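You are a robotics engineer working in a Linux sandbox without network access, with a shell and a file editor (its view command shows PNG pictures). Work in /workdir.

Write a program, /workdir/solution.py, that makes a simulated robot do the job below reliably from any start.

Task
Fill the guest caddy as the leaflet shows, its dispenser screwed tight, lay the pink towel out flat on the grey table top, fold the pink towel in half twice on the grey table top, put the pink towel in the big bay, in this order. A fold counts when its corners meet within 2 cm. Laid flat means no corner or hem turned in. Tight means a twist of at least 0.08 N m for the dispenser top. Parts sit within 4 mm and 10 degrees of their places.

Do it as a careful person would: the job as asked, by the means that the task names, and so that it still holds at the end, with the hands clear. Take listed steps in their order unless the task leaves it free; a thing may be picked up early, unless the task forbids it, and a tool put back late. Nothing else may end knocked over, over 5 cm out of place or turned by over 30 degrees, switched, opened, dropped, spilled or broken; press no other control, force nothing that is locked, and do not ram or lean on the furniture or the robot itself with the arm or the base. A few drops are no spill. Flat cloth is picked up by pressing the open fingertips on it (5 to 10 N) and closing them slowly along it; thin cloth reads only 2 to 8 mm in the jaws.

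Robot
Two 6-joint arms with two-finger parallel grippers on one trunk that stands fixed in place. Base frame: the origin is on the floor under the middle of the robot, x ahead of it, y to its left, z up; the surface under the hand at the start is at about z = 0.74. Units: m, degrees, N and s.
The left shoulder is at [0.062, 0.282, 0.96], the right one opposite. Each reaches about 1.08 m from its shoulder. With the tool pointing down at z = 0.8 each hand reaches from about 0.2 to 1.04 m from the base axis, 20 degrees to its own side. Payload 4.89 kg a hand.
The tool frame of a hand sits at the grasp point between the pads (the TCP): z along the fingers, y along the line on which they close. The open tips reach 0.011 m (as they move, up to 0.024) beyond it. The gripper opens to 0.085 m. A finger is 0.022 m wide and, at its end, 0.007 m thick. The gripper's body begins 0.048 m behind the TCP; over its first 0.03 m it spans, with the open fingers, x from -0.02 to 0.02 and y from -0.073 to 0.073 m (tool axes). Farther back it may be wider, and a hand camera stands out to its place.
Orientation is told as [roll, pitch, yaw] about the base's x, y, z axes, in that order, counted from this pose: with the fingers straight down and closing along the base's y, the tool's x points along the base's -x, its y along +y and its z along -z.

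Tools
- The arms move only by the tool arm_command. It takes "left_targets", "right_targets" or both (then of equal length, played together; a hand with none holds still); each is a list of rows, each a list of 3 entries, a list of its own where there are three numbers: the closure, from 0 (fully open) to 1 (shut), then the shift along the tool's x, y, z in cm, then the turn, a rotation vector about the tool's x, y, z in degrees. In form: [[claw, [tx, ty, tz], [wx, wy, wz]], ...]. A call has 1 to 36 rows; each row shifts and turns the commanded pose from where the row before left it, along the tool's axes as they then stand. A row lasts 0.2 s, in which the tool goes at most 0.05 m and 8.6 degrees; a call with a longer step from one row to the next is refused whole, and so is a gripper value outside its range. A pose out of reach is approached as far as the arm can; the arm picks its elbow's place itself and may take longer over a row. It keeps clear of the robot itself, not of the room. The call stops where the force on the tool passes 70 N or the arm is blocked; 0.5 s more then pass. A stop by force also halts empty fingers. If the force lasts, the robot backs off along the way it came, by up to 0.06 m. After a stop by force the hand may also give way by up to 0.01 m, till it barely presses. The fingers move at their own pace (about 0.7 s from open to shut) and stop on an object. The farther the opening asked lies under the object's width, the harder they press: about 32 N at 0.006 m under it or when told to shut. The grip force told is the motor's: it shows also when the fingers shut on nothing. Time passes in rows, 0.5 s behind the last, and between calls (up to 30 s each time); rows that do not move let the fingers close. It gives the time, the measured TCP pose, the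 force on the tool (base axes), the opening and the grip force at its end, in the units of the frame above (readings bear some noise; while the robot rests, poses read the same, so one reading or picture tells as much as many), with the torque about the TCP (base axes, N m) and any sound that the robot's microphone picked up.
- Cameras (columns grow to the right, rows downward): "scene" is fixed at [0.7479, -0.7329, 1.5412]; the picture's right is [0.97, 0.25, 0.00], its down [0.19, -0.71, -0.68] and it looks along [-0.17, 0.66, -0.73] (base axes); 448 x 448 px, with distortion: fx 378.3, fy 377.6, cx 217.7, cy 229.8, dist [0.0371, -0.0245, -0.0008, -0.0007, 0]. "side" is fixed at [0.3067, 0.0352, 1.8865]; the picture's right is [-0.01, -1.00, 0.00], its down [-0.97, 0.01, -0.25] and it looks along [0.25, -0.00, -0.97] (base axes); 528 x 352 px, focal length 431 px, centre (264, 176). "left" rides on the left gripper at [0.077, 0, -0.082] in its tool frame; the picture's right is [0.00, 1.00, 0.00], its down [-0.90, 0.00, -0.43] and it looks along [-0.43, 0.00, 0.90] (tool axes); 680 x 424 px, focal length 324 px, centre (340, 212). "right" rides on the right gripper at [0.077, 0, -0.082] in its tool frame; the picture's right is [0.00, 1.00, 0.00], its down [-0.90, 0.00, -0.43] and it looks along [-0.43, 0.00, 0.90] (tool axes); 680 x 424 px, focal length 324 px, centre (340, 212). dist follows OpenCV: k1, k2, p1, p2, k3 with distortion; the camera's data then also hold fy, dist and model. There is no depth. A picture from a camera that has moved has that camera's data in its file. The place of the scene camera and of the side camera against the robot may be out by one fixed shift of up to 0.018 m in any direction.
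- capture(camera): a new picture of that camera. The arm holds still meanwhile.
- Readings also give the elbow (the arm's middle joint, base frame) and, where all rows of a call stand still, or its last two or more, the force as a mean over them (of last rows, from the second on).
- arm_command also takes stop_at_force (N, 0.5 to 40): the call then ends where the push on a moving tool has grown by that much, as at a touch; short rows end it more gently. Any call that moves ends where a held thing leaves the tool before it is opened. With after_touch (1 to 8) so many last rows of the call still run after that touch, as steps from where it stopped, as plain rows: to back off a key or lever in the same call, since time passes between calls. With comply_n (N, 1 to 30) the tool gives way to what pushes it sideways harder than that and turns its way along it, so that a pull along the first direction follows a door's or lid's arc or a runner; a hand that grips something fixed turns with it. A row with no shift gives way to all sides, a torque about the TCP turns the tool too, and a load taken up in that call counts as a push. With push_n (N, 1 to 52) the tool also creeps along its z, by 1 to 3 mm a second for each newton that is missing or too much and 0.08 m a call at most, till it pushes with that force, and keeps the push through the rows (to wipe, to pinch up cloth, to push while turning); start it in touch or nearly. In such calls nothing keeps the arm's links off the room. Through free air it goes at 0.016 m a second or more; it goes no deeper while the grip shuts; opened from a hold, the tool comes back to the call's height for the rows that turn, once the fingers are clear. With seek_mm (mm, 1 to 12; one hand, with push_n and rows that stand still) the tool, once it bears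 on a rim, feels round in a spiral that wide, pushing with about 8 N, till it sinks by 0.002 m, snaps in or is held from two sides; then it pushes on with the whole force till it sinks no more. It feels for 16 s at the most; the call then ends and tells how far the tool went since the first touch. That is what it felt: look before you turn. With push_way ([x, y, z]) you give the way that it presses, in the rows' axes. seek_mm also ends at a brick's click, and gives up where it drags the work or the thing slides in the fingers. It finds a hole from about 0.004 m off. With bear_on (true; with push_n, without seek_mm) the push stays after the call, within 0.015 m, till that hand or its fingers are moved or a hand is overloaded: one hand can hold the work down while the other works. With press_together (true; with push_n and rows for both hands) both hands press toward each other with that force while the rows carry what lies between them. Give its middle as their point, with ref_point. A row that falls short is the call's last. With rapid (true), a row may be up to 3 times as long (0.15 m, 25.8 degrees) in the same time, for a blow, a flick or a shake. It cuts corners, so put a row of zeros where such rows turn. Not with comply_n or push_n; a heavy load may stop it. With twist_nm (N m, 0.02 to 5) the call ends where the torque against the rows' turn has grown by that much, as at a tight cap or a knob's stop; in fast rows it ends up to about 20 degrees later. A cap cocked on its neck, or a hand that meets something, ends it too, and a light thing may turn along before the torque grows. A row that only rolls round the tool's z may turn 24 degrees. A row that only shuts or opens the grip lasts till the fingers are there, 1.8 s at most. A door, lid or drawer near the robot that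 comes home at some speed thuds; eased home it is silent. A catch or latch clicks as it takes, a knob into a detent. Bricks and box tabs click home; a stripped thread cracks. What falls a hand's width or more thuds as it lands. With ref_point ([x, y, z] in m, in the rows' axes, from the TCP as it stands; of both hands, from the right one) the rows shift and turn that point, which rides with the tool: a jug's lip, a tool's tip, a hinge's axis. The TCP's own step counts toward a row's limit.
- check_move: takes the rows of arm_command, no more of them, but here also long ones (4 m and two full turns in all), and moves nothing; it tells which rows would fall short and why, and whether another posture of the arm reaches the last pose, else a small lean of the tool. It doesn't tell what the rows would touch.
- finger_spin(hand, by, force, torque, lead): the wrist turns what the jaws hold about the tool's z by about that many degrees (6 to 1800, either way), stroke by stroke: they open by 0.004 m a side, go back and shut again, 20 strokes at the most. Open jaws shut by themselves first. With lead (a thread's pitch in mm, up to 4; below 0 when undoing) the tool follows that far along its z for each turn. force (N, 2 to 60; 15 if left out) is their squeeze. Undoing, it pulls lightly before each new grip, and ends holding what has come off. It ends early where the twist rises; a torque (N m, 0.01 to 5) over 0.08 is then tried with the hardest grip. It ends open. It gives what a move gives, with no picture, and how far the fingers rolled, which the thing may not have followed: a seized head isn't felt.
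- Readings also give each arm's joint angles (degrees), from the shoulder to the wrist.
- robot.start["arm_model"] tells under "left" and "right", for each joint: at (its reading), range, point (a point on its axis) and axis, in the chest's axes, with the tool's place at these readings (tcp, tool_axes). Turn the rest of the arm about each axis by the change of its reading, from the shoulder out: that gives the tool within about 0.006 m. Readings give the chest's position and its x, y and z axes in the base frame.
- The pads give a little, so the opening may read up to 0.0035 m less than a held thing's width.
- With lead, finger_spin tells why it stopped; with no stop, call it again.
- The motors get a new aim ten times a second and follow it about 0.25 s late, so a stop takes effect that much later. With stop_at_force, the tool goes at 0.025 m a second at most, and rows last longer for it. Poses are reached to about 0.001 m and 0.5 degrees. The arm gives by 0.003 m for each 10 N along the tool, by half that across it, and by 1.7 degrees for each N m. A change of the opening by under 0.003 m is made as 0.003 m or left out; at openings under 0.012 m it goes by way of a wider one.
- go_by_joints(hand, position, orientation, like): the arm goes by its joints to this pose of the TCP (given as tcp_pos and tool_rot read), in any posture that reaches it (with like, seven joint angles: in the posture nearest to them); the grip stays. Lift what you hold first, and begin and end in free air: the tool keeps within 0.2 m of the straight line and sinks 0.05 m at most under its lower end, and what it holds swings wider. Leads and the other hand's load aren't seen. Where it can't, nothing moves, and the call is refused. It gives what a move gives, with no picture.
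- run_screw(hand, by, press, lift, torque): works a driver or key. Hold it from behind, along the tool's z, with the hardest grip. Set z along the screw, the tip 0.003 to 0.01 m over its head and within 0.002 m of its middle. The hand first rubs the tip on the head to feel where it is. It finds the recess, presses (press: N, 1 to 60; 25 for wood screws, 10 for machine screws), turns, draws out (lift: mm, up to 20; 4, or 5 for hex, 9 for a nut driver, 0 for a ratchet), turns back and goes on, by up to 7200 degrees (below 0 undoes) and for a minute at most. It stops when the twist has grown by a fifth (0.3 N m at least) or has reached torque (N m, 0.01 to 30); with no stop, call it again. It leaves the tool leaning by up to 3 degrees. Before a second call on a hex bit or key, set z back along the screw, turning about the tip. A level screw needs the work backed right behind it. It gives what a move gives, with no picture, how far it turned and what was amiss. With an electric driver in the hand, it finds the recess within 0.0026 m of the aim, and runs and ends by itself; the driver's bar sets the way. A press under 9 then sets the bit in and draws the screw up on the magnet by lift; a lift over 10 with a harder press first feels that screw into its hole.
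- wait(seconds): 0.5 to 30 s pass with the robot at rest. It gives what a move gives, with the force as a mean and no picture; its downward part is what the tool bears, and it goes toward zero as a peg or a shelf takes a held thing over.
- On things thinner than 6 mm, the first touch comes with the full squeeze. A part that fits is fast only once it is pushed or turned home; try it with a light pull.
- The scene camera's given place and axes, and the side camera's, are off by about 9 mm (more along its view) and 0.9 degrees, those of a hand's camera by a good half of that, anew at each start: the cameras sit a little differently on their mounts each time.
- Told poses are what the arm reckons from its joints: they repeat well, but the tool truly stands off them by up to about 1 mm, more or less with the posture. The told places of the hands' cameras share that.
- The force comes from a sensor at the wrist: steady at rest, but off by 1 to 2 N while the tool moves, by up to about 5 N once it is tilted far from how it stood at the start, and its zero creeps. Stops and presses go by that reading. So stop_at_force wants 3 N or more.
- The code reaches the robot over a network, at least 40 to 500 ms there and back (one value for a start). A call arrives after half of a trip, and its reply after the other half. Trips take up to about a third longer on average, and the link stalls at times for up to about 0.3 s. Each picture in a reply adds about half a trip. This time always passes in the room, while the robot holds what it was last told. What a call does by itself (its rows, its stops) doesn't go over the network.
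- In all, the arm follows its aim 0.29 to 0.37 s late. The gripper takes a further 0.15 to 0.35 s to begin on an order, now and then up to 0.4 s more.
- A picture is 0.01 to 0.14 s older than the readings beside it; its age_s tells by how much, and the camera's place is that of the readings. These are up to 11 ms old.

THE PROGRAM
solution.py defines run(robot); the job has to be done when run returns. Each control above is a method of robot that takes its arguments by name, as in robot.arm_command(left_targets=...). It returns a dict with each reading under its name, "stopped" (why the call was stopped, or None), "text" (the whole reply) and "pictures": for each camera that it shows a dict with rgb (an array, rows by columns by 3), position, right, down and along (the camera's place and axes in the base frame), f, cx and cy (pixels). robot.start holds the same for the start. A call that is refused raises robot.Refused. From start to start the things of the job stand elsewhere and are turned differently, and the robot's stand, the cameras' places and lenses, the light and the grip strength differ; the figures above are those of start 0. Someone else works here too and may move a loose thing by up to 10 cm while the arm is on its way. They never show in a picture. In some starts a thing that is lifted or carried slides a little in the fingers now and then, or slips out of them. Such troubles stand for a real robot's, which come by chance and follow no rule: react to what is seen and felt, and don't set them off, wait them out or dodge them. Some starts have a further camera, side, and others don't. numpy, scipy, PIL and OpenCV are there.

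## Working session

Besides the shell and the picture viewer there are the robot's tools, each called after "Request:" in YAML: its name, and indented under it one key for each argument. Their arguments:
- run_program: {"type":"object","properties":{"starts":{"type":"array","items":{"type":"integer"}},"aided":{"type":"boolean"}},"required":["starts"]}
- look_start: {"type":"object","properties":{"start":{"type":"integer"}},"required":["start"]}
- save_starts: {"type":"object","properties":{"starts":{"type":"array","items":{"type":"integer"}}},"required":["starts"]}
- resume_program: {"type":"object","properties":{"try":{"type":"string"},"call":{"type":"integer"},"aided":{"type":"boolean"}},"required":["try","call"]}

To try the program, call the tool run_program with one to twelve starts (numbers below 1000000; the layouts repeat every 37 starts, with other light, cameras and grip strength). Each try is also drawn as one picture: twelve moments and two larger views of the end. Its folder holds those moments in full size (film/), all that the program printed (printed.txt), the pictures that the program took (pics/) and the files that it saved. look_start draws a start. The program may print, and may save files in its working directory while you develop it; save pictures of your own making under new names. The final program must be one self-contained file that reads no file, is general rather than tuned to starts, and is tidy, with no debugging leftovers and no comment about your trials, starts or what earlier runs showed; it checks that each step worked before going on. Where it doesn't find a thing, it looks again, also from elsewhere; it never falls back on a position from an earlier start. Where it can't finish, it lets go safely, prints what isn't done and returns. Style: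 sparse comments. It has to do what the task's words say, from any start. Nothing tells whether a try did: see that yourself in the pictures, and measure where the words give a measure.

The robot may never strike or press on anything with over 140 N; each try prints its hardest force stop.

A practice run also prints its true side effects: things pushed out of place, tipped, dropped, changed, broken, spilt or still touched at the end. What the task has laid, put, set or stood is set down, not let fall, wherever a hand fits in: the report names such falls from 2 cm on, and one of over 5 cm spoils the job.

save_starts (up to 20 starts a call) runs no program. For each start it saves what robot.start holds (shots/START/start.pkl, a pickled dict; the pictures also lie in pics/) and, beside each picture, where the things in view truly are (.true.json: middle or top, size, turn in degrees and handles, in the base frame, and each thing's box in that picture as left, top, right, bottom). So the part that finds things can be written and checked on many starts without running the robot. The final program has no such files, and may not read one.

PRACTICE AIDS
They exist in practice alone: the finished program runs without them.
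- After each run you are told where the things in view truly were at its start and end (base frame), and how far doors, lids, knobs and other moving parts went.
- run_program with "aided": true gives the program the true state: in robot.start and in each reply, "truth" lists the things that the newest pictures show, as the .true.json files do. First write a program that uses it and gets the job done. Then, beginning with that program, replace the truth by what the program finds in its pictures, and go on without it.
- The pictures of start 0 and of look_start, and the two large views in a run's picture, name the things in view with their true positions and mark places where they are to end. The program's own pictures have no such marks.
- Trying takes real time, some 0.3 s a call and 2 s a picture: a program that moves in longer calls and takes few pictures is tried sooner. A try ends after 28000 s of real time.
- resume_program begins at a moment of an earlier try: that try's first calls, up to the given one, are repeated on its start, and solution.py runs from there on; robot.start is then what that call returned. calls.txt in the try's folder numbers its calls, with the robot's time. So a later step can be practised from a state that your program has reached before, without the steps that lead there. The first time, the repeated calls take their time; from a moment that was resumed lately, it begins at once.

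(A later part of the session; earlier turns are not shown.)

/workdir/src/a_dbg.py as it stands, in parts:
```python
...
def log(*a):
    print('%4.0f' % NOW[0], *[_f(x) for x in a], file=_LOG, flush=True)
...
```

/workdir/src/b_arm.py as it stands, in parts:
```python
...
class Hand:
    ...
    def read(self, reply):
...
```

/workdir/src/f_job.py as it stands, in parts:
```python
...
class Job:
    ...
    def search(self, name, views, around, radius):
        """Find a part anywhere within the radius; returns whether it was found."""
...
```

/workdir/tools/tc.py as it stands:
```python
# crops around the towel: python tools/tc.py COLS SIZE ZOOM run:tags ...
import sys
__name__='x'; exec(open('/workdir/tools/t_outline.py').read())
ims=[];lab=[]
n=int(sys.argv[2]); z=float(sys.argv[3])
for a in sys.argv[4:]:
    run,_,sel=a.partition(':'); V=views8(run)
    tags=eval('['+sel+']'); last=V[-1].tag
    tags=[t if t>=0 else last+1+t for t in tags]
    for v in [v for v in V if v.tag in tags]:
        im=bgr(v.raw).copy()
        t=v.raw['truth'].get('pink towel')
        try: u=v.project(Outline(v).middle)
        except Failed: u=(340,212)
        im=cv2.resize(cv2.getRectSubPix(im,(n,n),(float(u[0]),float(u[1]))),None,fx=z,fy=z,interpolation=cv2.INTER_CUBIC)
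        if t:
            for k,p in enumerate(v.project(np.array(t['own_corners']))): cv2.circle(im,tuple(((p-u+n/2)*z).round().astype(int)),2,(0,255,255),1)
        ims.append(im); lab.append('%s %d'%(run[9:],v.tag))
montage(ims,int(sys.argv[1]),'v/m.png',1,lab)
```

View /workdir/v/m.png

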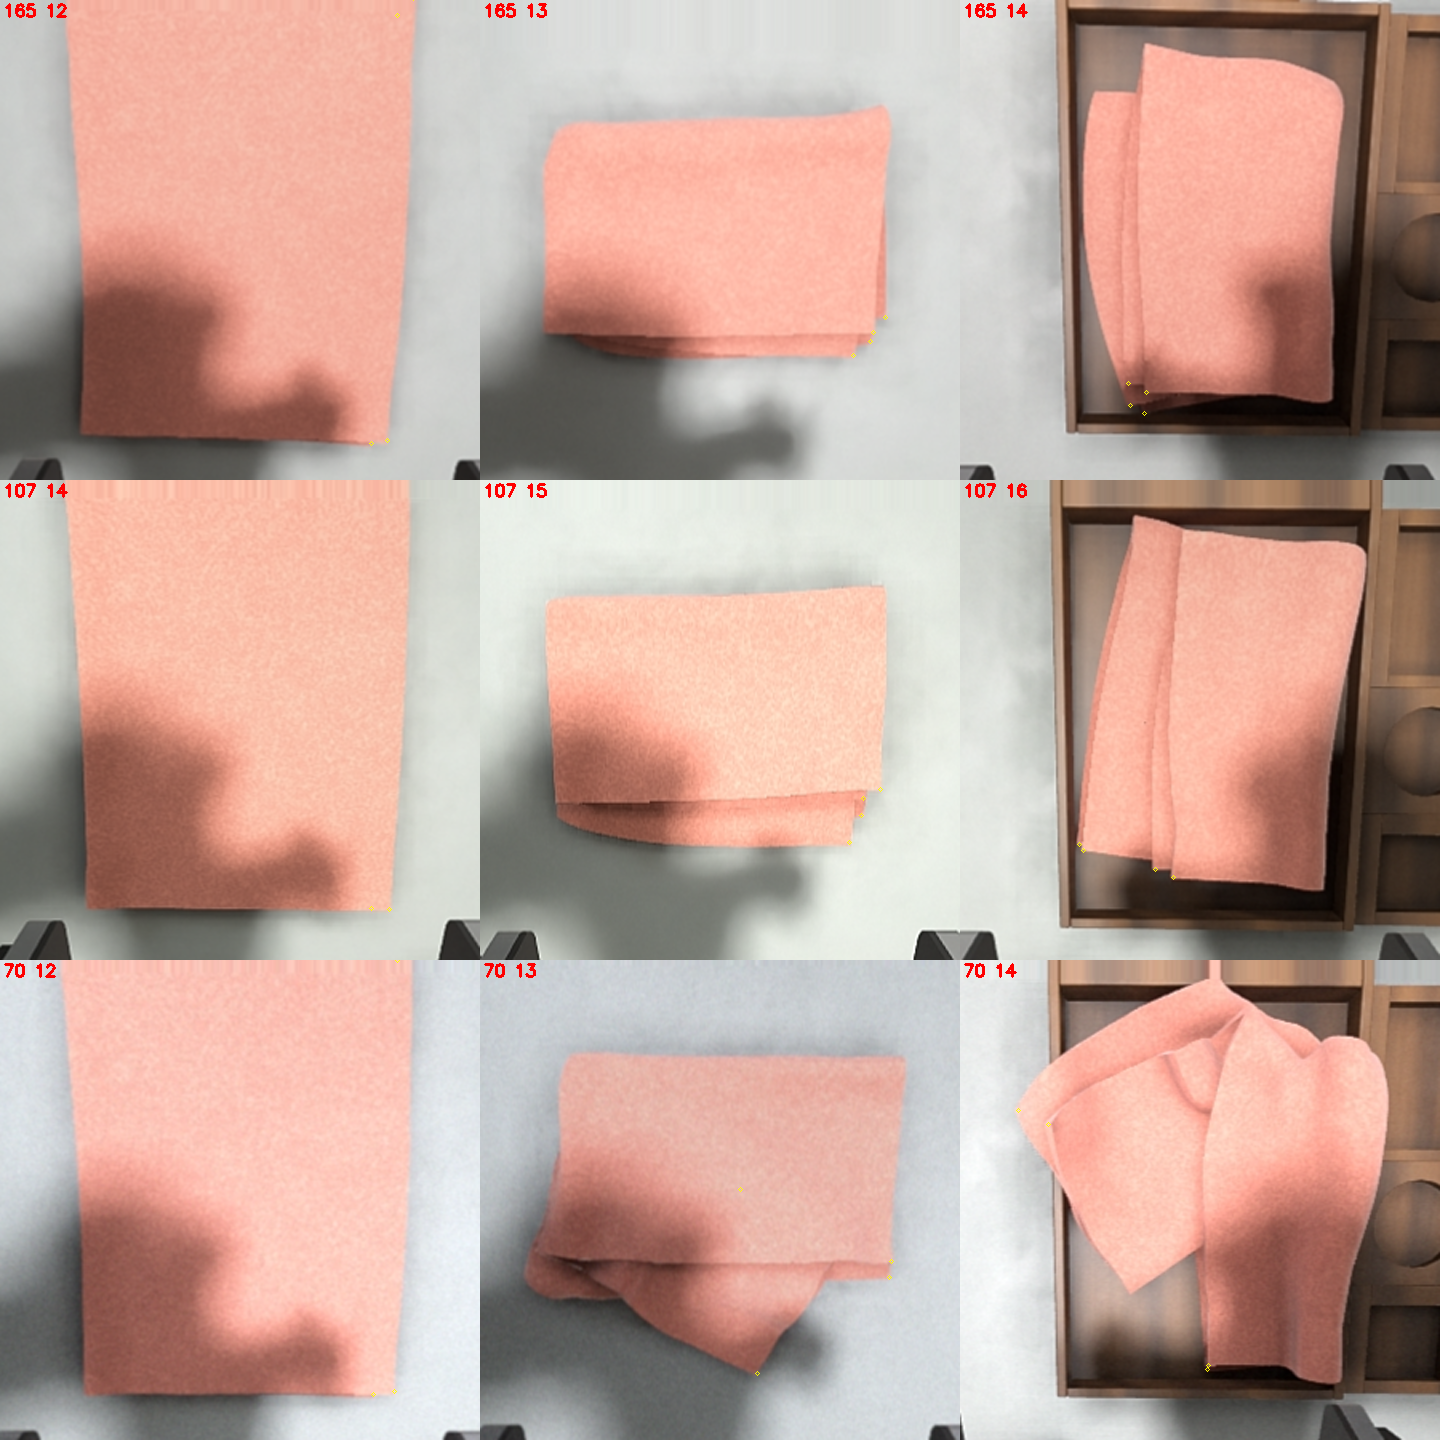

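```bash
cd /workdir; cat > tools/tp.py <<'E'
import sys,re,numpy as np
for s in sys.argv[2:]:
    L=open(f'/workdir/runs/{sys.argv[1]}_start{s}/log.txt').read().split('\n')
    k=[i for i,l in enumerate(L) if 'FLAT' in l]
    if not k: continue
    print('==',s)
    for l in L[k[0]-1:]:
        m=re.search(r'  (T\w*) (\[\[.*?\]\])',l)
        if m:
            T=np.array(eval(m[2])); print(l[:4],m[1].ljust(2),' '.join('(%d,%d,%d)'%(*np.round(p[:2]*1000),round((p[2]-.74)*1000)) for p in T))
        elif 'pinch' in l: print('    ',l[5:].split(' F ')[0],l.split('gap')[1])
E
python tools/tp.py 023 165 128 16
```

```text
== 165
 123 T  (685,-341,3) (417,-366,3) (380,50,6) (652,64,5)
     pinch 42 c-1 l off [ 1.3 -0.7 -3.8] yaw 4  3.9 
     pinch 42 c-1 r off [-1.9  0.1 -6.3] yaw 4  6.7 
 148 Tp (675,36,25) (405,40,23) (399,59,21) (672,54,27)
 155 Tp (678,-54,3) (401,-49,3) (395,-42,11) (673,-45,11)
 167 T  (678,-55,3) (401,-49,3) (395,-42,11) (673,-46,11)
     pinch 50 c-1 l off [ 0.5 -0.4 -3.7] yaw -91  7.6 
     pinch 50 c-1 r off [ 1.9  0.5 -4.2] yaw 89  8.1 
 190 Tp (687,-53,18) (668,-37,22) (660,-30,24) (698,-44,41)
 196 Tp (598,-51,8) (588,-38,3) (572,-29,3) (582,-42,23)
 207 T  (585,-50,8) (576,-37,3) (560,-28,3) (569,-42,24)
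     pinch 50 c-1 l off [25.2 -2.7 -7.5] yaw 92  12.0 
     pinch 50 c-1 r off [ 24.4   3.8 -10.2] yaw 91  8.4 
 225 Tp (594,-3,44) (612,10,33) (620,13,43) (595,-17,70)
 230 Tp (592,111,20) (609,112,15) (615,122,15) (597,126,32)
 241 T  (592,112,21) (609,113,15) (615,122,14) (596,125,30)
== 128
 181 T  (659,-361,3) (389,-366,3) (390,52,4) (661,48,4)
     pinch 50 c-1 l off [-0.3 -1.4 -3. ] yaw -1  6.9 
     pinch 50 c-1 r off [-1.  -0.2 -4.4] yaw -0  7.6 
 209 Tp (679,51,28) (409,55,23) (400,65,25) (675,56,26)
 216 Tp (678,-55,5) (400,-54,4) (397,-43,11) (676,-40,12)
 228 T  (677,-58,5) (400,-57,4) (397,-46,11) (675,-43,11)
     pinch 60 c-1 l off [ 0.2 -0.4 -2.2] yaw -90  14.7 
     pinch 60 c-1 r off [-0.1  0.4 -2.2] yaw 90  12.9 
 249 Tp (690,-60,20) (665,-49,21) (658,-42,23) (696,-45,40)
 254 Tp (598,-58,13) (595,-50,4) (581,-43,3) (584,-44,23)
 264 T  (602,-59,13) (599,-50,4) (585,-43,3) (587,-44,22)
     pinch 60 c-1 l off [29.3 -4.  -4.8] yaw 89  14.7 
     pinch 60 c-1 r off [29.   2.6 -6.6] yaw 89  14.5 
 284 Tp (589,-11,44) (601,-1,42) (615,-1,52) (597,-19,68)
 289 Tp (591,121,24) (601,125,16) (615,130,18) (600,137,31)
 299 T  (591,120,24) (601,124,16) (615,130,18) (601,134,29)
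== 16
 120 T  (612,-342,4) (344,-367,3) (310,47,4) (581,58,3)
     pinch 50 c-1 l off [-0.3 -0.1 -3.4] yaw 4  4.6 
     pinch 50 c-1 r off [ 1.  -0.9 -3.2] yaw 4  6.8 
 146 Tp (595,45,25) (324,35,25) (320,52,25) (593,54,25)
 153 Tp (600,-22,3) (324,-19,3) (320,-13,9) (597,-12,10)
 165 T  (598,-23,3) (323,-22,3) (319,-15,9) (595,-13,10)
     pinch 60 c-1 l off [-0.1 -0.3 -1.9] yaw -90  12.2 
     pinch 60 c-1 r off [ 1.3  0.2 -2.6] yaw 90  9.9 
 185 Tp (610,-27,19) (587,-21,20) (580,-14,25) (618,-17,40)
 191 Tp (550,-26,8) (545,-21,3) (526,-13,3) (535,-15,21)
 202 T  (539,-22,8) (534,-17,3) (516,-9,3) (524,-11,21)
     pinch 60 c-1 l off [31.  -2.9 -3.7] yaw 88  10.6 
     pinch 60 c-1 r off [31.   0.7 -2.6] yaw 89  9.1 
 220 Tp (538,18,34) (544,29,32) (539,11,3) (543,-3,61)
 225 Tp (542,108,21) (552,112,14) (542,84,21) (547,125,30)
 236 T  (542,108,21) (552,113,15) (542,84,21) (548,124,29)
```

```bash
cd /workdir; ls old old/*/ | head -80 | tr '\n' ' '; echo; for d in old/src_*; do echo "== $d"; grep -A1 "    def " $d/i_fold.py 2>/dev/null | grep -v "^--" | cut -c1-170 | paste - - | sed 's/  */ /g' | cut -c1-220; done; ls runs | sed 's/_start.*//' | uniq -c | tr '\n' ' '
```

```text
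old: src_1 src_2 src_3 src_4 src_5 src_6 src_7  old/src_1/: a_base.py b_arm.py base0.py c_view.py d_models.py d_search.py e1.py e2.py x_arm0.py x_dbg.py  old/src_2/: a_base.py a_dbg.py b_arm.py c_view.py d_models.py d_search.py e_room.py f_job.py x_probe.py  old/src_3/: a_base.py a_dbg.py b_arm.py c_view.py d_models.py d_search.py e_room.py f_job.py g_outline.py h_towel.py i_run.py x_probe.py x_towel.py  old/src_4/: a_base.py a_dbg.py b_arm.py c_view.py d_models.py d_search.py e_room.py f_job.py g_outline.py h_towel.py i_run.py x_probe.py x_towel.py  old/src_5/: a_base.py a_dbg.py b_arm.py c_view.py d_models.py d_search.py e_room.py f_job.py g_outline.py h_towel.py i_fold.py j_run.py x_f1.py x_fold.py x_k.py x_probe.py x_state.py 
== old/src_1
== old/src_2
== old/src_3
== old/src_4
== old/src_5
 def fold_over(self, spans, layers, tug, P):	 """Pinch an edge and lay it on the opposite one; spans are {hand: (corner, corner opposite, offset from them)}."""
 def arc(*angles):	 ends = {h: at(edges[h] - (b.offset @ ways[h] + b.opening + P['short']) * ways[h], low + P['high']) for h, b in bites.items()}
 def fold(self, flat):	 far_left, near_left, near_right, far_right = flat.four()
 def fold_again(self, strip):	 left, _, _, right = strip.four()
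 def stow(self, packet):	 """Lift the packet by its back and lay it lengthwise into the bay."""
== old/src_6
 def double(self, marks, way, length, spans, P):	 """Hang the cloth from its held edge, lay the lower half out from the marks and bring the held edge back onto the other.
 def stations(*path):	 return [{h: (at(p + d * way, TABLE + z), way) for h, p in marks.items()} for d, z in path]
 def arc(*angles):	 return [{h: (at(p + (half + (half - behind[h] - P['short']) * math.cos(a)) * way,
 def fold(self, flat):	 bites, way = self.long_hem(flat)
 def fold_again(self, strip):	 hand, (far, near, _, _), (pose, half) = self.left, strip.four(), strip.box()
 def stow(self, packet):	 """Lift the packet by its back and lay it lengthwise into the bay."""
== old/src_7
 def double(self, marks, way, length, spans, P):	 """Hang the cloth from its held edge, lay the lower half out from the marks and bring the held edge back onto the other.
 def stations(*path):	 return [{h: (at(p + d * way, TABLE + z), way) for h, p in marks.items()} for d, z in path]
 def arc(*angles):	 return [{h: (at(p + (half + (half - behind[h] - P['short']) * math.cos(a)) * way,
 def lay_back(self, feet, way, hang, P):	 """Lay down cloth that hangs from its fold: the hems touch at the feet and trail this way."""
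 def halve(self, bites, feet, way, length, P):	 """Pinch the cloth on its middle line, lift it till both halves hang, and lay them down together."""
 def fold(self, flat):	 P = V['f1']
 def fold_again(self, strip):	 P = V['f2']
 def fold_drape(self, flat):	 bites, way = self.long_hem(flat)
 def fold_again_drape(self, strip):	 hand, (far, near, _, _), (pose, half) = self.left, strip.four(), strip.box()
 def stow(self, packet):	 """Lift the packet by its back and lay it lengthwise into the bay."""
      1 003       1 004       1 005       4 006      12 007       6 008      12 010      12 011      12 013       1 014       1 015       1 016       1 017       1 018       1 019      12 020      12 021      12 022      12 023 
```

```bash
cd /workdir; sed -n 1,60p old/src_5/i_fold.py; cat old/src_5/x_fold.py old/src_5/x_f1.py; for r in 014 015 016 017 018 019; do echo == $r; ls runs/${r}_*/ | tr '\n' ' '; echo; grep "  T\|pinch" runs/${r}_*/log.txt | cut -c1-150 | tail -8; done
```

```text
class Folding(Spreading):
    """Folding the towel and putting it away."""

    def fold_over(self, spans, layers, tug, P):
        """Pinch an edge and lay it on the opposite one; spans are {hand: (corner, corner opposite, offset from them)}."""
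        ways = {h: unit(b.tip - a.tip) for h, (a, b, _) in spans.items()}
        bites = {h: Bite(a, ways[h], ways[h], offset + P['edge'] * ways[h], P['open'], layers, 0, True) for h, (a, _, offset) in spans.items()}
        self.take(bites)
        peek(self)  #D
        low = TABLE + 0.003 * layers
        starts = {h: at(self.tips(h) - tug * ways[h], low) for h in spans}
        edges = {h: b.tip + offset - tug * ways[h] for h, (_, b, offset) in spans.items()}

        def arc(*angles):
            ends = {h: at(edges[h] - (b.offset @ ways[h] + b.opening + P['short']) * ways[h], low + P['high']) for h, b in bites.items()}
            height = P['arch'] * np.mean([norm(ends[h] - starts[h]) for h in spans])
            return [{h: (p + (ends[h] - p) * t + height * math.sin(a) * UP, ways[h] - UP * math.tan(math.radians(P['lean'] * t))) for h, p in starts.items()}
                    for a in np.radians(angles) for t in [(1 - math.cos(a)) / 2]]

        self.carry({h: (self.tips(h) + 0.008 * UP, ways[h]) for h in spans}, *arc(8, 25, 45, 70, 90), step=0.015)
        for h in spans:
            off = Outline(self.look(h), low).beyond(edges[h], ways[h])
            edges[h] = edges[h] + (off or 0) * ways[h]
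            towel_truth('mid'); log('off', off, edges[h])  #D
        self.carry(*arc(120, 150, 180), step=0.015)
        for h in spans: self.look(h); towel_truth('end'); log('tips', self.tips(h))  #D
        self.release(ways, P['free'], P['sweep'])

    def fold(self, flat):
        far_left, near_left, near_right, far_right = flat.four()
        inset = unit(near_left.tip - near_right.tip) * 0.018
        tug = max(0.01, max(far_left.tip[0], far_right.tip[0]) + 0.088 - self.far)
        log('tug', tug)  #D
        self.fold_over({self.left: (near_left, far_left, -inset), self.right: (near_right, far_right, inset)}, 1, tug, V['f1'])
        return self.outline(self.right, flat.middle + (0.08 - tug) * AWAY, 0.4, CLOTH + 0.003)

    def fold_again(self, strip):
        left, _, _, right = strip.four()
        self.fold_over({self.right: (right, left, np.cross(UP, unit(left.tip - right.tip)) * V['near'])}, 2, 0.012, V['f2'])
        return self.outline(self.left, strip.middle + (0.03, 0.1, 0), 0.3, CLOTH + 0.006)

    def stow(self, packet):
        """Lift the packet by its back and lay it lengthwise into the bay."""
        hand, room, (pose, half), P = self.left, self.room, packet.box(), V['f3']
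        corner, way = packet.four()[2], pose.R[:, 1]
        bite = Bite(corner, way, way, pose(0, P['edge'] - half[1], 0) - corner.tip, P['open'], 4, P['tilt'], True)
        self.take({hand: bite})
        peek(self)  #D
        start, end, turned = self.tips(hand), pose(0, half[1], 0), -room.caddy.R[:, 0]
        hang = (end - start) @ way
        high, foot = TABLE + hang + 0.065, room.caddy(-half[1], BAY_Y, FLOOR)
        self.carry(*[{hand: (at(start + d * hang * way, TABLE + 0.01 + z * hang), way)} for d, z in ((0.03, 0.2), (0.25, 0.6), (0.7, 0.95))],
                   {hand: (at(end - 0.02 * way, high), way)}, step=0.02)
        self.carry({hand: (at(foot - 0.02 * turned, high), turned)}, step=0.03)
        peek(self)  #D
        self.carry(*[{hand: (foot - turned * d + z * UP, turned)} for d, z in
                     ((0.02, hang + 0.025), (0.035, hang), (0.45 * hang, 0.72 * hang), (0.8 * hang, 0.36 * hang), (hang, 0.012))], step=0.015)
        self.release({hand: -turned}, 0.04)

def nudge(job, shift):
    hand, room = job.left, job.room
    R = tool(90 + room.caddy.yaw); p = room.caddy(0, 0.0446 - 0.011, FLOOR + 0.008 + tip_reach(0.085))
    job.hover({hand: (Pose(p + (0, -0.008, 0.04), R), 0.0)})
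    job.body.go(hand, (p + (0, -0.008, 0),), step=0.014)
    job.body.go(hand, (p + (0, shift, 0),), step=0.005, stop_at_force=25)
    show(job.body, 'nudge', hand)
    job.body.go(hand, (hand.p - (0, 0.006, 0),), (hand.p + (0, -0.006, 0.06),))
    room.caddy = room.caddy + shift * LEFT
def run(robot):
    job = revive(robot)
    job.centre = vec(0.598, -0.133, 0.74); job.near, job.far = 0.415, 0.781
    sweep = [(0.01, 0.006), (0.025, 0.025), (0.025, 0.07)]
    V.update(inset=0.018, near=0.055,
             f1=dict(edge=0.006, open=0.036, tilt=0, press=7, tug=0.015, short=0.017, arch=0.42, high=0.008, free=0.024, sweep=sweep),
             f2=dict(edge=0.009, open=0.052, tilt=0, press=10, tug=0.015, short=-0.006, arch=0.38, high=0.014, free=0.034, sweep=sweep),
             f3=dict(open=0.055, edge=0, tilt=6, press=10, free=0.04, sweep=sweep))
    try:
        nudge(job, 0.025)
        job.stow(job.fold_again(job.fold(job.outline(job.right, job.centre, 0.52))))
    except Failed as e:
        log('END', e)

def f1(self, P):
    flat = self.outline(self.right, self.centre, 0.52)
    fl, nl, nr, fr = (c.tip for c in flat.four())
    y = unit(nl - nr); x = np.cross(y, UP)
    grips, ends, qs = {}, {}, {}
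    m = P['edge'] + P['open']
    for h, p, q in ((self.left, fl, nl), (self.right, fr, nr)):
        a = math.radians(P['angle']); inward = -x * math.cos(a) - h.sign * y * math.sin(a)
        a = math.radians(P['later']); later = -x * math.cos(a) - h.sign * y * math.sin(a)
        start = p - h.sign * y * P['iy'] - x * P['ix'] + inward * P['edge']
        grips[h] = (start, inward, unit(inward + later))
        held = start + inward * P['open'] - p
        ends[h] = q + held - 2 * (held @ x) * x + (P['tug'] + P['short']) * x + h.sign * y * P['out']
        ends[h] = (at(ends[h], TABLE + 0.003 + P['high']), inward, later); qs[h] = q - h.sign * 0.03 * y
    if not self.pinch(grips, P['open'], 0, 0.003, 7, 1): return
    peek(self)
    starts = {h: at(self.tips(h) + P['tug'] * x + h.sign * y * P['out'], TABLE + 0.003) for h in grips}
    height = 0.42 * np.mean([norm(ends[h][0] - starts[h]) for h in grips])
    def arc(*angles):
        return [{h: (p + (ends[h][0] - p) * t + height * math.sin(a) * UP, rz(t * wrap(bearing(ends[h][2]) - bearing(ends[h][1]))) @ ends[h][1] - UP * math.tan(math.radians(P['lean'] * t))) for h, p in starts.items()}
                for a in np.radians(angles) for t in [(1 - math.cos(a)) / 2]]
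    self.carry({h: (self.tips(h) + 0.008 * UP, grips[h][1]) for h in grips}, *arc(8, 25, 45, 70, 95), step=0.015)
    peek(self)
    self.carry(*arc(120, 150, 180), step=0.015)
    log('hands', self.tips(self.left), self.tips(self.right))
    for h in grips: self.look(h); towel_truth('end')
    self.body.play({h: [(None, None, claw_for(P['free']))] * 5 + [(h.p - d * x + h.sign * y * e + z * UP,) for d, e, z in P['sweep']] for h in grips}, step=0.012)
    self.outline(self.right, flat.middle - 0.06 * AWAY, 0.4, CLOTH + 0.003)
def run(robot):
    job = revive(robot)
    job.centre = vec(0.598, -0.133, 0.74); job.near, job.far = 0.415, 0.781
    B = dict(edge=0.006, open=0.036, angle=0, later=0, ix=0, iy=0.018, tug=0.015, short=0.012, out=0.003, high=0.008, lean=0, free=0.024,
             sweep=[(0.02, 0, 0.003), (0.05, 0, 0.01), (0.06, 0, 0.06)])
    P = dict(B, **[dict(lean=30, high=0.012), dict(), dict(edge=0.004, open=0.024, lean=20),
                   dict(angle=45, later=135, iy=0, edge=0.008, short=0, sweep=[(0.015, 0.015, 0.003), (0.035, 0.035, 0.025), (0.035, 0.035, 0.06)])][KK])
    log(P)
    f1(job, P)
== 014
calls.txt film film.png log.txt pics printed.txt solution.py views.pkl 
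 183   Tmid [[0.44,-0.121,0.888],[0.456,-0.124,0.867],[0.456,0.08,0.743],[0.437,0.078,0.748]] 0.310 0.891 sides [0.027,0.239,0.02,0.243]
 187   Tend [[0.445,0.025,0.778],[0.463,0.018,0.765],[0.455,0.079,0.743],[0.435,0.076,0.747]] 0.260 0.800 sides [0.023,0.065,0.021,0.061]
 189   Topen [[0.444,0.058,0.787],[0.457,0.043,0.786],[0.455,0.079,0.743],[0.435,0.076,0.746]] 0.260 0.808 sides [0.02,0.056,0.02,0.046]
 196   T [[0.45,0.09,0.759],[0.456,0.07,0.771],[0.455,0.079,0.743],[0.434,0.076,0.747]] 0.270 0.790 sides [0.024,0.029,0.022,0.024]
 211 pinch l off [ 1.4 -0.5  2.9] yaw 92 F [-0.4,0.4,11.6] gap 15.2 
 213   Tup [[0.477,0.085,0.852],[0.47,0.063,0.869],[0.49,0.081,0.818],[0.47,0.074,0.82]] 0.150 0.908 sides [0.029,0.058,0.021,0.035]
 220   Tdown [[0.691,0.241,0.779],[0.668,0.237,0.786],[0.685,0.207,0.75],[0.682,0.227,0.749]] 0.160 0.805 sides [0.024,0.05,0.02,0.034]
 227   T [[0.693,0.25,0.764],[0.674,0.252,0.778],[0.684,0.208,0.751],[0.683,0.227,0.749]] 0.190 0.801 sides [0.024,0.053,0.019,0.029]
== 015
calls.txt film film.png log.txt pics printed.txt solution.py views.pkl 
   6   T [[0.567,-0.34,0.745],[0.612,-0.237,0.751],[0.643,-0.104,0.743],[0.534,-0.307,0.8]] 0.300 0.800 sides [0.113,0.137,0.237,0.072]
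  17 pinch l off [-16.   -1.7  -2.6] yaw -82 F [2.6,0.5,7.9] gap 5.5 
  17 pinch r off [-14.9   7.4   0.6] yaw 65 F [1.7,-0.8,6.8] gap 0.0 
  17 END a pinch missed
== 016
calls.txt film film.png log.txt pics printed.txt solution.py views.pkl 
 199   Tend [[0.529,0.012,0.764],[0.468,0.023,0.766],[0.469,0.083,0.743],[0.515,0.075,0.759]] 0.240 0.809 sides [0.062,0.064,0.049,0.065]
 208   T [[0.52,0.1,0.743],[0.469,0.079,0.76],[0.46,0.072,0.743],[0.5,0.071,0.754]] 0.250 0.790 sides [0.058,0.02,0.041,0.037]
 218 pinch l off [ 1.6 26.9  0.5] yaw -2 F [0.7,-2.4,10.8] gap 13.3 
 218   Tp [[0.521,0.103,0.743],[0.47,0.082,0.759],[0.461,0.077,0.743],[0.501,0.075,0.754]] 0.220 0.787 sides [0.057,0.019,0.042,0.036]
 223   Tp [[0.524,0.093,0.798],[0.468,0.107,0.826],[0.469,0.075,0.792],[0.512,0.091,0.81]] 0.090 1.010 sides [0.064,0.047,0.049,0.017]
 226   Tp [[0.492,0.199,0.802],[0.476,0.146,0.829],[0.504,0.147,0.797],[0.497,0.192,0.813]] 0.100 1.015 sides [0.062,0.043,0.048,0.014]
 232   Tdown [[0.495,0.209,0.749],[0.496,0.151,0.755],[0.517,0.145,0.749],[0.512,0.179,0.756]] 0.230 0.790 sides [0.058,0.023,0.035,0.035]
 242   T [[0.495,0.209,0.749],[0.496,0.15,0.756],[0.518,0.144,0.749],[0.512,0.178,0.755]] 0.250 0.786 sides [0.059,0.024,0.035,0.036]
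== 017
calls.txt film film.png log.txt pics printed.txt solution.py views.pkl 
 141   T [[0.722,-0.334,0.744],[0.451,-0.332,0.743],[0.451,0.077,0.743],[0.722,0.073,0.743]] 0.990 0.757 sides [0.271,0.409,0.271,0.407]
 152 pinch l off [-17.6  -0.4  -2.5] yaw 90 F [-0.3,0.1,9.3] gap 3.5 
 152 pinch r off [-17.9   0.5  -2.8] yaw -90 F [2.7,0.8,6.8] gap 6.2 
 152   Tp [[0.685,-0.336,0.741],[0.454,-0.335,0.743],[0.458,0.081,0.743],[0.697,0.067,0.742]] 0.940 0.757 sides [0.231,0.416,0.239,0.403]
 156   Tp [[0.6,-0.337,0.818],[0.463,-0.332,0.743],[0.469,0.083,0.743],[0.614,0.069,0.807]] 0.600 0.831 sides [0.156,0.415,0.159,0.406]
 159   Tend [[0.519,-0.334,0.754],[0.465,-0.328,0.743],[0.467,0.083,0.743],[0.54,0.07,0.758]] 0.500 0.770 sides [0.055,0.411,0.076,0.405]
 159   Tend [[0.519,-0.334,0.754],[0.465,-0.328,0.743],[0.467,0.083,0.743],[0.54,0.07,0.758]] 0.500 0.770 sides [0.055,0.411,0.076,0.405]
 168   T [[0.464,-0.322,0.756],[0.464,-0.327,0.743],[0.465,0.082,0.743],[0.48,0.085,0.75]] 0.510 0.764 sides [0.014,0.409,0.017,0.407]
== 018
calls.txt film film.png log.txt pics printed.txt solution.py views.pkl 
 141   T [[0.722,-0.334,0.744],[0.451,-0.332,0.743],[0.451,0.077,0.743],[0.722,0.073,0.743]] 0.990 0.757 sides [0.271,0.409,0.271,0.407]
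 152 pinch l off [-10.8   0.2  -4.4] yaw 90 F [1.0,-1.3,7.2] gap 0.0 
 152 pinch r off [-11.3   1.   -4. ] yaw -90 F [2.4,1.7,7.5] gap 3.1 
== 019
calls.txt film film.png log.txt pics printed.txt solution.py views.pkl 
 141   T [[0.722,-0.334,0.744],[0.451,-0.332,0.743],[0.451,0.077,0.743],[0.722,0.073,0.743]] 0.990 0.757 sides [0.271,0.409,0.271,0.407]
 152 pinch l off [-12.2 -13.3  -3.8] yaw -46 F [-0.5,0.4,8.1] gap 3.9 
 152 pinch r off [-12.   12.2  -3.5] yaw 44 F [1.5,-2.0,7.5] gap 0.0 
```

```bash
cd /workdir; python tools/tp.py 023 70 90 54 | cut -c1-100; sed -n 60,66p runs/023_start70/calls.txt | cut -c1-260; ls runs/023_start70/film | head -20
```

```text
== 70
 113 T  (733,-290,3) (467,-311,21) (431,100,3) (702,115,3)
     pinch 50 c-1 l off [ 1.4  0.3 -3.7] yaw 4  5.6 
     pinch 50 c-1 r off [ 0.3 -0.2 -3.1] yaw 4  7.2 
 137 Tp (720,103,25) (451,108,26) (442,116,28) (717,108,25)
 144 Tp (726,-5,5) (450,2,3) (443,8,8) (722,7,12)
 155 T  (725,-6,5) (449,0,3) (442,5,8) (721,7,11)
     pinch 60 c-1 l off [ 0.   0.  -0.9] yaw -91  8.4 
     pinch 60 c-1 r off [ 0.7  0.7 -1.4] yaw 90  11.2 
 173 Tp (720,-52,6) (625,-99,10) (691,4,12) (738,3,38)
 178 Tp (709,-82,7) (584,-91,2) (641,9,3) (630,7,16)
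 188 T  (706,-81,7) (582,-91,2) (641,8,3) (629,5,16)
     pinch 60 c-1 l off [30.  -2.  -9.3] yaw 88  9.6 
     pinch 60 c-1 r off [ 29.9   7.9 -14.6] yaw 89  11.2 
 209 Tp (557,47,3) (537,100,3) (713,70,91) (702,50,111)
 214 Tp (556,126,58) (541,101,20) (711,225,9) (705,225,16)
 225 T  (554,145,58) (538,120,21) (710,242,9) (705,242,16)
== 90
 143 T  (577,-348,7) (306,-363,3) (301,54,3) (571,49,4)
     pinch 42 c-1 l off [ 0.7 -0.3 -5.1] yaw 0  6.5 
     pinch 42 c-1 r off [-1.  -0.1 -5.1] yaw 1  6.1 
 166 Tp (586,49,26) (315,43,24) (310,54,23) (585,57,24)
 173 Tp (589,-22,3) (313,-18,3) (309,-10,8) (587,-10,10)
 184 T  (589,-25,3) (313,-19,3) (310,-12,8) (587,-12,10)
     pinch 50 c-1 l off [ 1.3 -0.3 -3.3] yaw -91  6.5 
     pinch 50 c-1 r off [ 0.1  0.4 -3.7] yaw 89  9.9 
 200 Tp (598,-36,12) (553,-39,3) (572,-16,12) (613,-16,39)
 205 Tp (555,-34,27) (530,-41,3) (537,-15,10) (527,-11,25)
 216 T  (555,-41,28) (535,-47,3) (539,-21,9) (526,-17,25)
     pinch 50 c-1 l off [24.9 -5.2 -6.6] yaw 87  11.2 
     pinch 50 c-1 r off [25.   1.8 -7. ] yaw 87  8.8 
 232 Tp (530,-12,37) (525,-10,3) (559,11,42) (543,-19,83)
 238 Tp (529,107,28) (523,77,35) (562,123,9) (549,144,28)
 248 T  (527,106,29) (521,76,36) (562,123,9) (548,140,26)
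== 54
 133 T  (691,-348,3) (424,-369,3) (384,46,3) (659,65,4)
     pinch 42 c-1 l off [ 0.5 -0.1 -3.2] yaw 4  5.3 
     pinch 42 c-1 r off [-1.8 -0.3 -4.9] yaw 3  5.5 
 157 Tp (681,58,22) (416,43,14) (395,40,30) (671,63,22)
 164 Tp (686,-19,7) (414,-8,3) (394,-14,5) (674,-10,12)
 175 T  (686,-22,6) (414,-13,3) (394,-21,6) (674,-12,12)
     pinch 50 c-1 l off [ 1.5 -0.2 -2.1] yaw -91  8.9 
     pinch 50 c-1 r off [ 1.   0.4 -2.5] yaw 89  10.8 
 191 Tp (689,-14,17) (665,-15,18) (659,-16,17) (713,-9,43)
 196 Tp (627,-15,14) (621,-15,3) (602,-15,3) (607,-4,21)
 208 T  (620,-10,14) (616,-11,3) (597,-11,3) (601,0,21)
     pinch 50 c-1 l off [24.3 -2.8 -7.7] yaw 92  8.4 
     pinch 50 c-1 r off [25.   4.7 -4.1] yaw 92  12.0 
 225 Tp (589,-5,35) (574,8,10) (571,10,3) (592,-19,72)
 230 Tp (590,111,21) (574,97,15) (574,95,9) (600,137,22)
 241 T  (590,111,21) (574,97,15) (574,95,9) (600,137,23)
60 143.9 s arm_command
61 144.0 s capture
62 147.0 s arm_command
63 151.7 s arm_command
64 154.6 s arm_command
65 154.7 s capture
66 161.3 s arm_command
00_0s.png
01_18s.png
02_36s.png
03_56s.png
04_75s.png
05_86s.png
06_102s.png
07_132s.png
08_152s.png
09_173s.png
10_199s.png
11_225s.png
```

View /workdir/runs/023_start70/film.png

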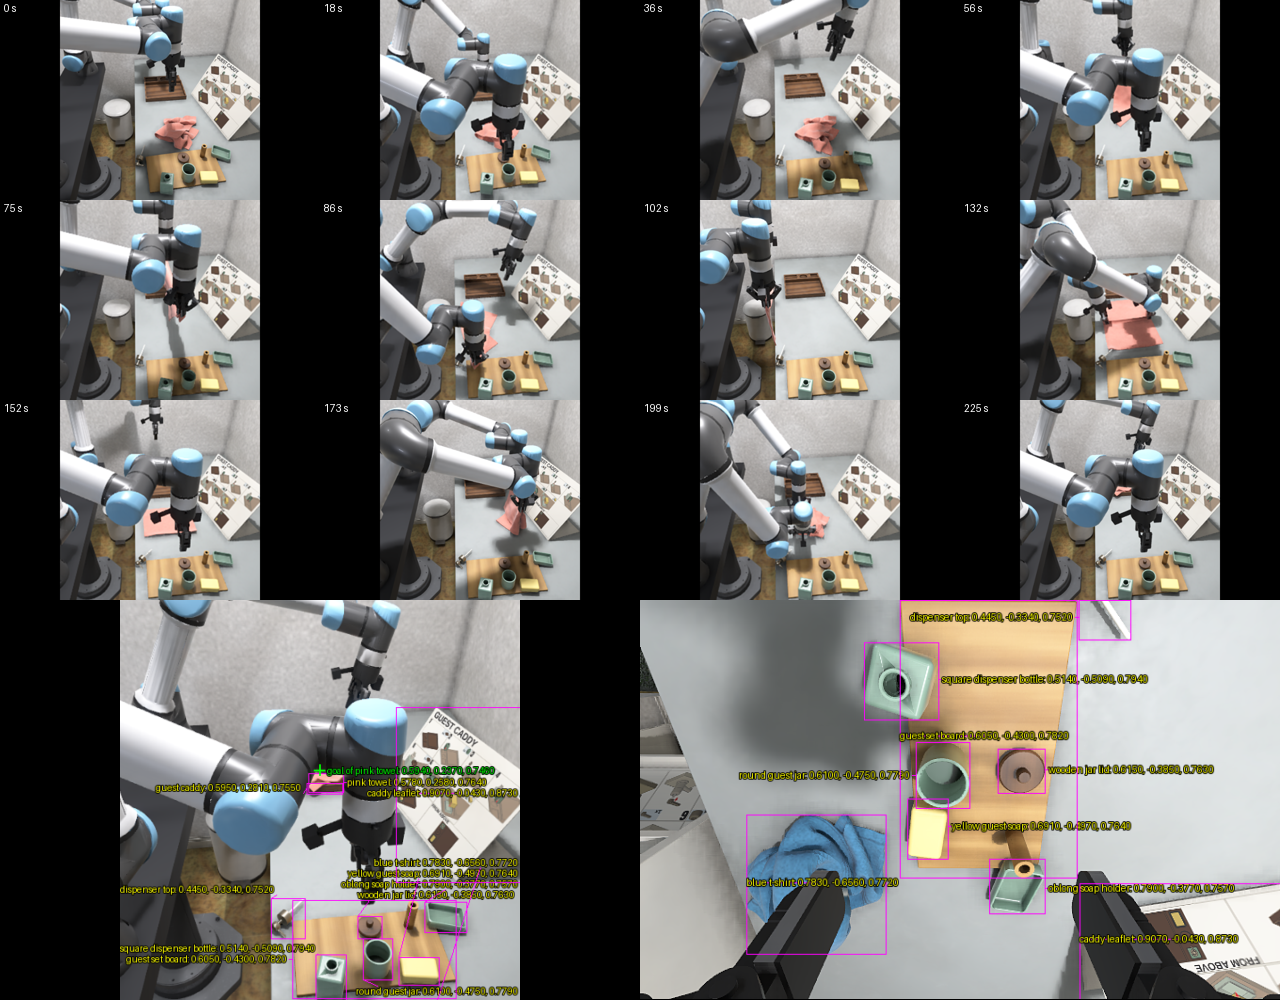

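```bash
cd /workdir; for s in 17 128 107 53 33; do echo $s; grep -B2 "  O .*whole" runs/023_start$s/log.txt | grep "pic " | awk '{printf "%s ",$3}'; echo; done; grep -n "def aimed" -A12 src/*.py; for s in 17 54 91 128 165 202 16 90 70 107; do echo -n "$s: "; grep -A8 "pinch [56]0 c-1 l .*yaw -[89]" runs/023_start$s/log.txt | grep "pinch\|carry" | sed 's/.*gap //' | tr '\n' ' '; echo; done
```

```text
17
8 11 12 13 14 16 17 
128
8 11 12 13 15 16 
107
8 11 12 13 15 16 
53
8 11 12 13 
33
8 11 16 
src/f_job.py:8:def aimed(target, R, distance):
src/f_job.py-9-    """The tool pose with these axes whose camera looks at the target."""
src/f_job.py-10-    return Pose(target - R @ CAMERA(0, 0, distance), R)
src/f_job.py-11-
src/f_job.py-12-
src/f_job.py-13-class Job:
src/f_job.py-14-    """Looking and moving, for all the steps."""
src/f_job.py-15-
src/f_job.py-16-    def __init__(self, robot):
src/f_job.py-17-        self.robot, self.body, self.room = robot, Body(robot), Room()
src/f_job.py-18-        self.hands = self.left, self.right = self.body.left, self.body.right
src/f_job.py-19-        keep_start(robot)  #D
src/f_job.py-20-
17: 8.4  7.6  8.0  7.1  8.4  7.1  
54: 8.9  10.8  8.4  8.4  8.4  9.1  
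91: 9.6  10.9  8.9  8.9  9.2  8.9  
128: 14.7  12.9  12.9  12.4  13.1  12.4  
165: 7.6  8.1  7.6  7.3  7.6  7.3  
202: 9.2  8.8  9.2  8.4  9.6  8.8  
16: 12.2  9.9  11.8  9.9  12.2  9.9  
90: 6.5  9.9  4.8  8.8  4.8  8.8  
70: 8.4  11.2  5.2  8.4  5.2  8.4  
107: 10.5  8.6  9.4  8.2  9.4  8.2  
```

```bash
cd /workdir; python tools/tc.py 4 400 1 023_start17:11,12,13 023_start128:11,12 023_start107:11,12 023_start53:11,12,13 023_start33:11,16
```

```text
(no output)
```

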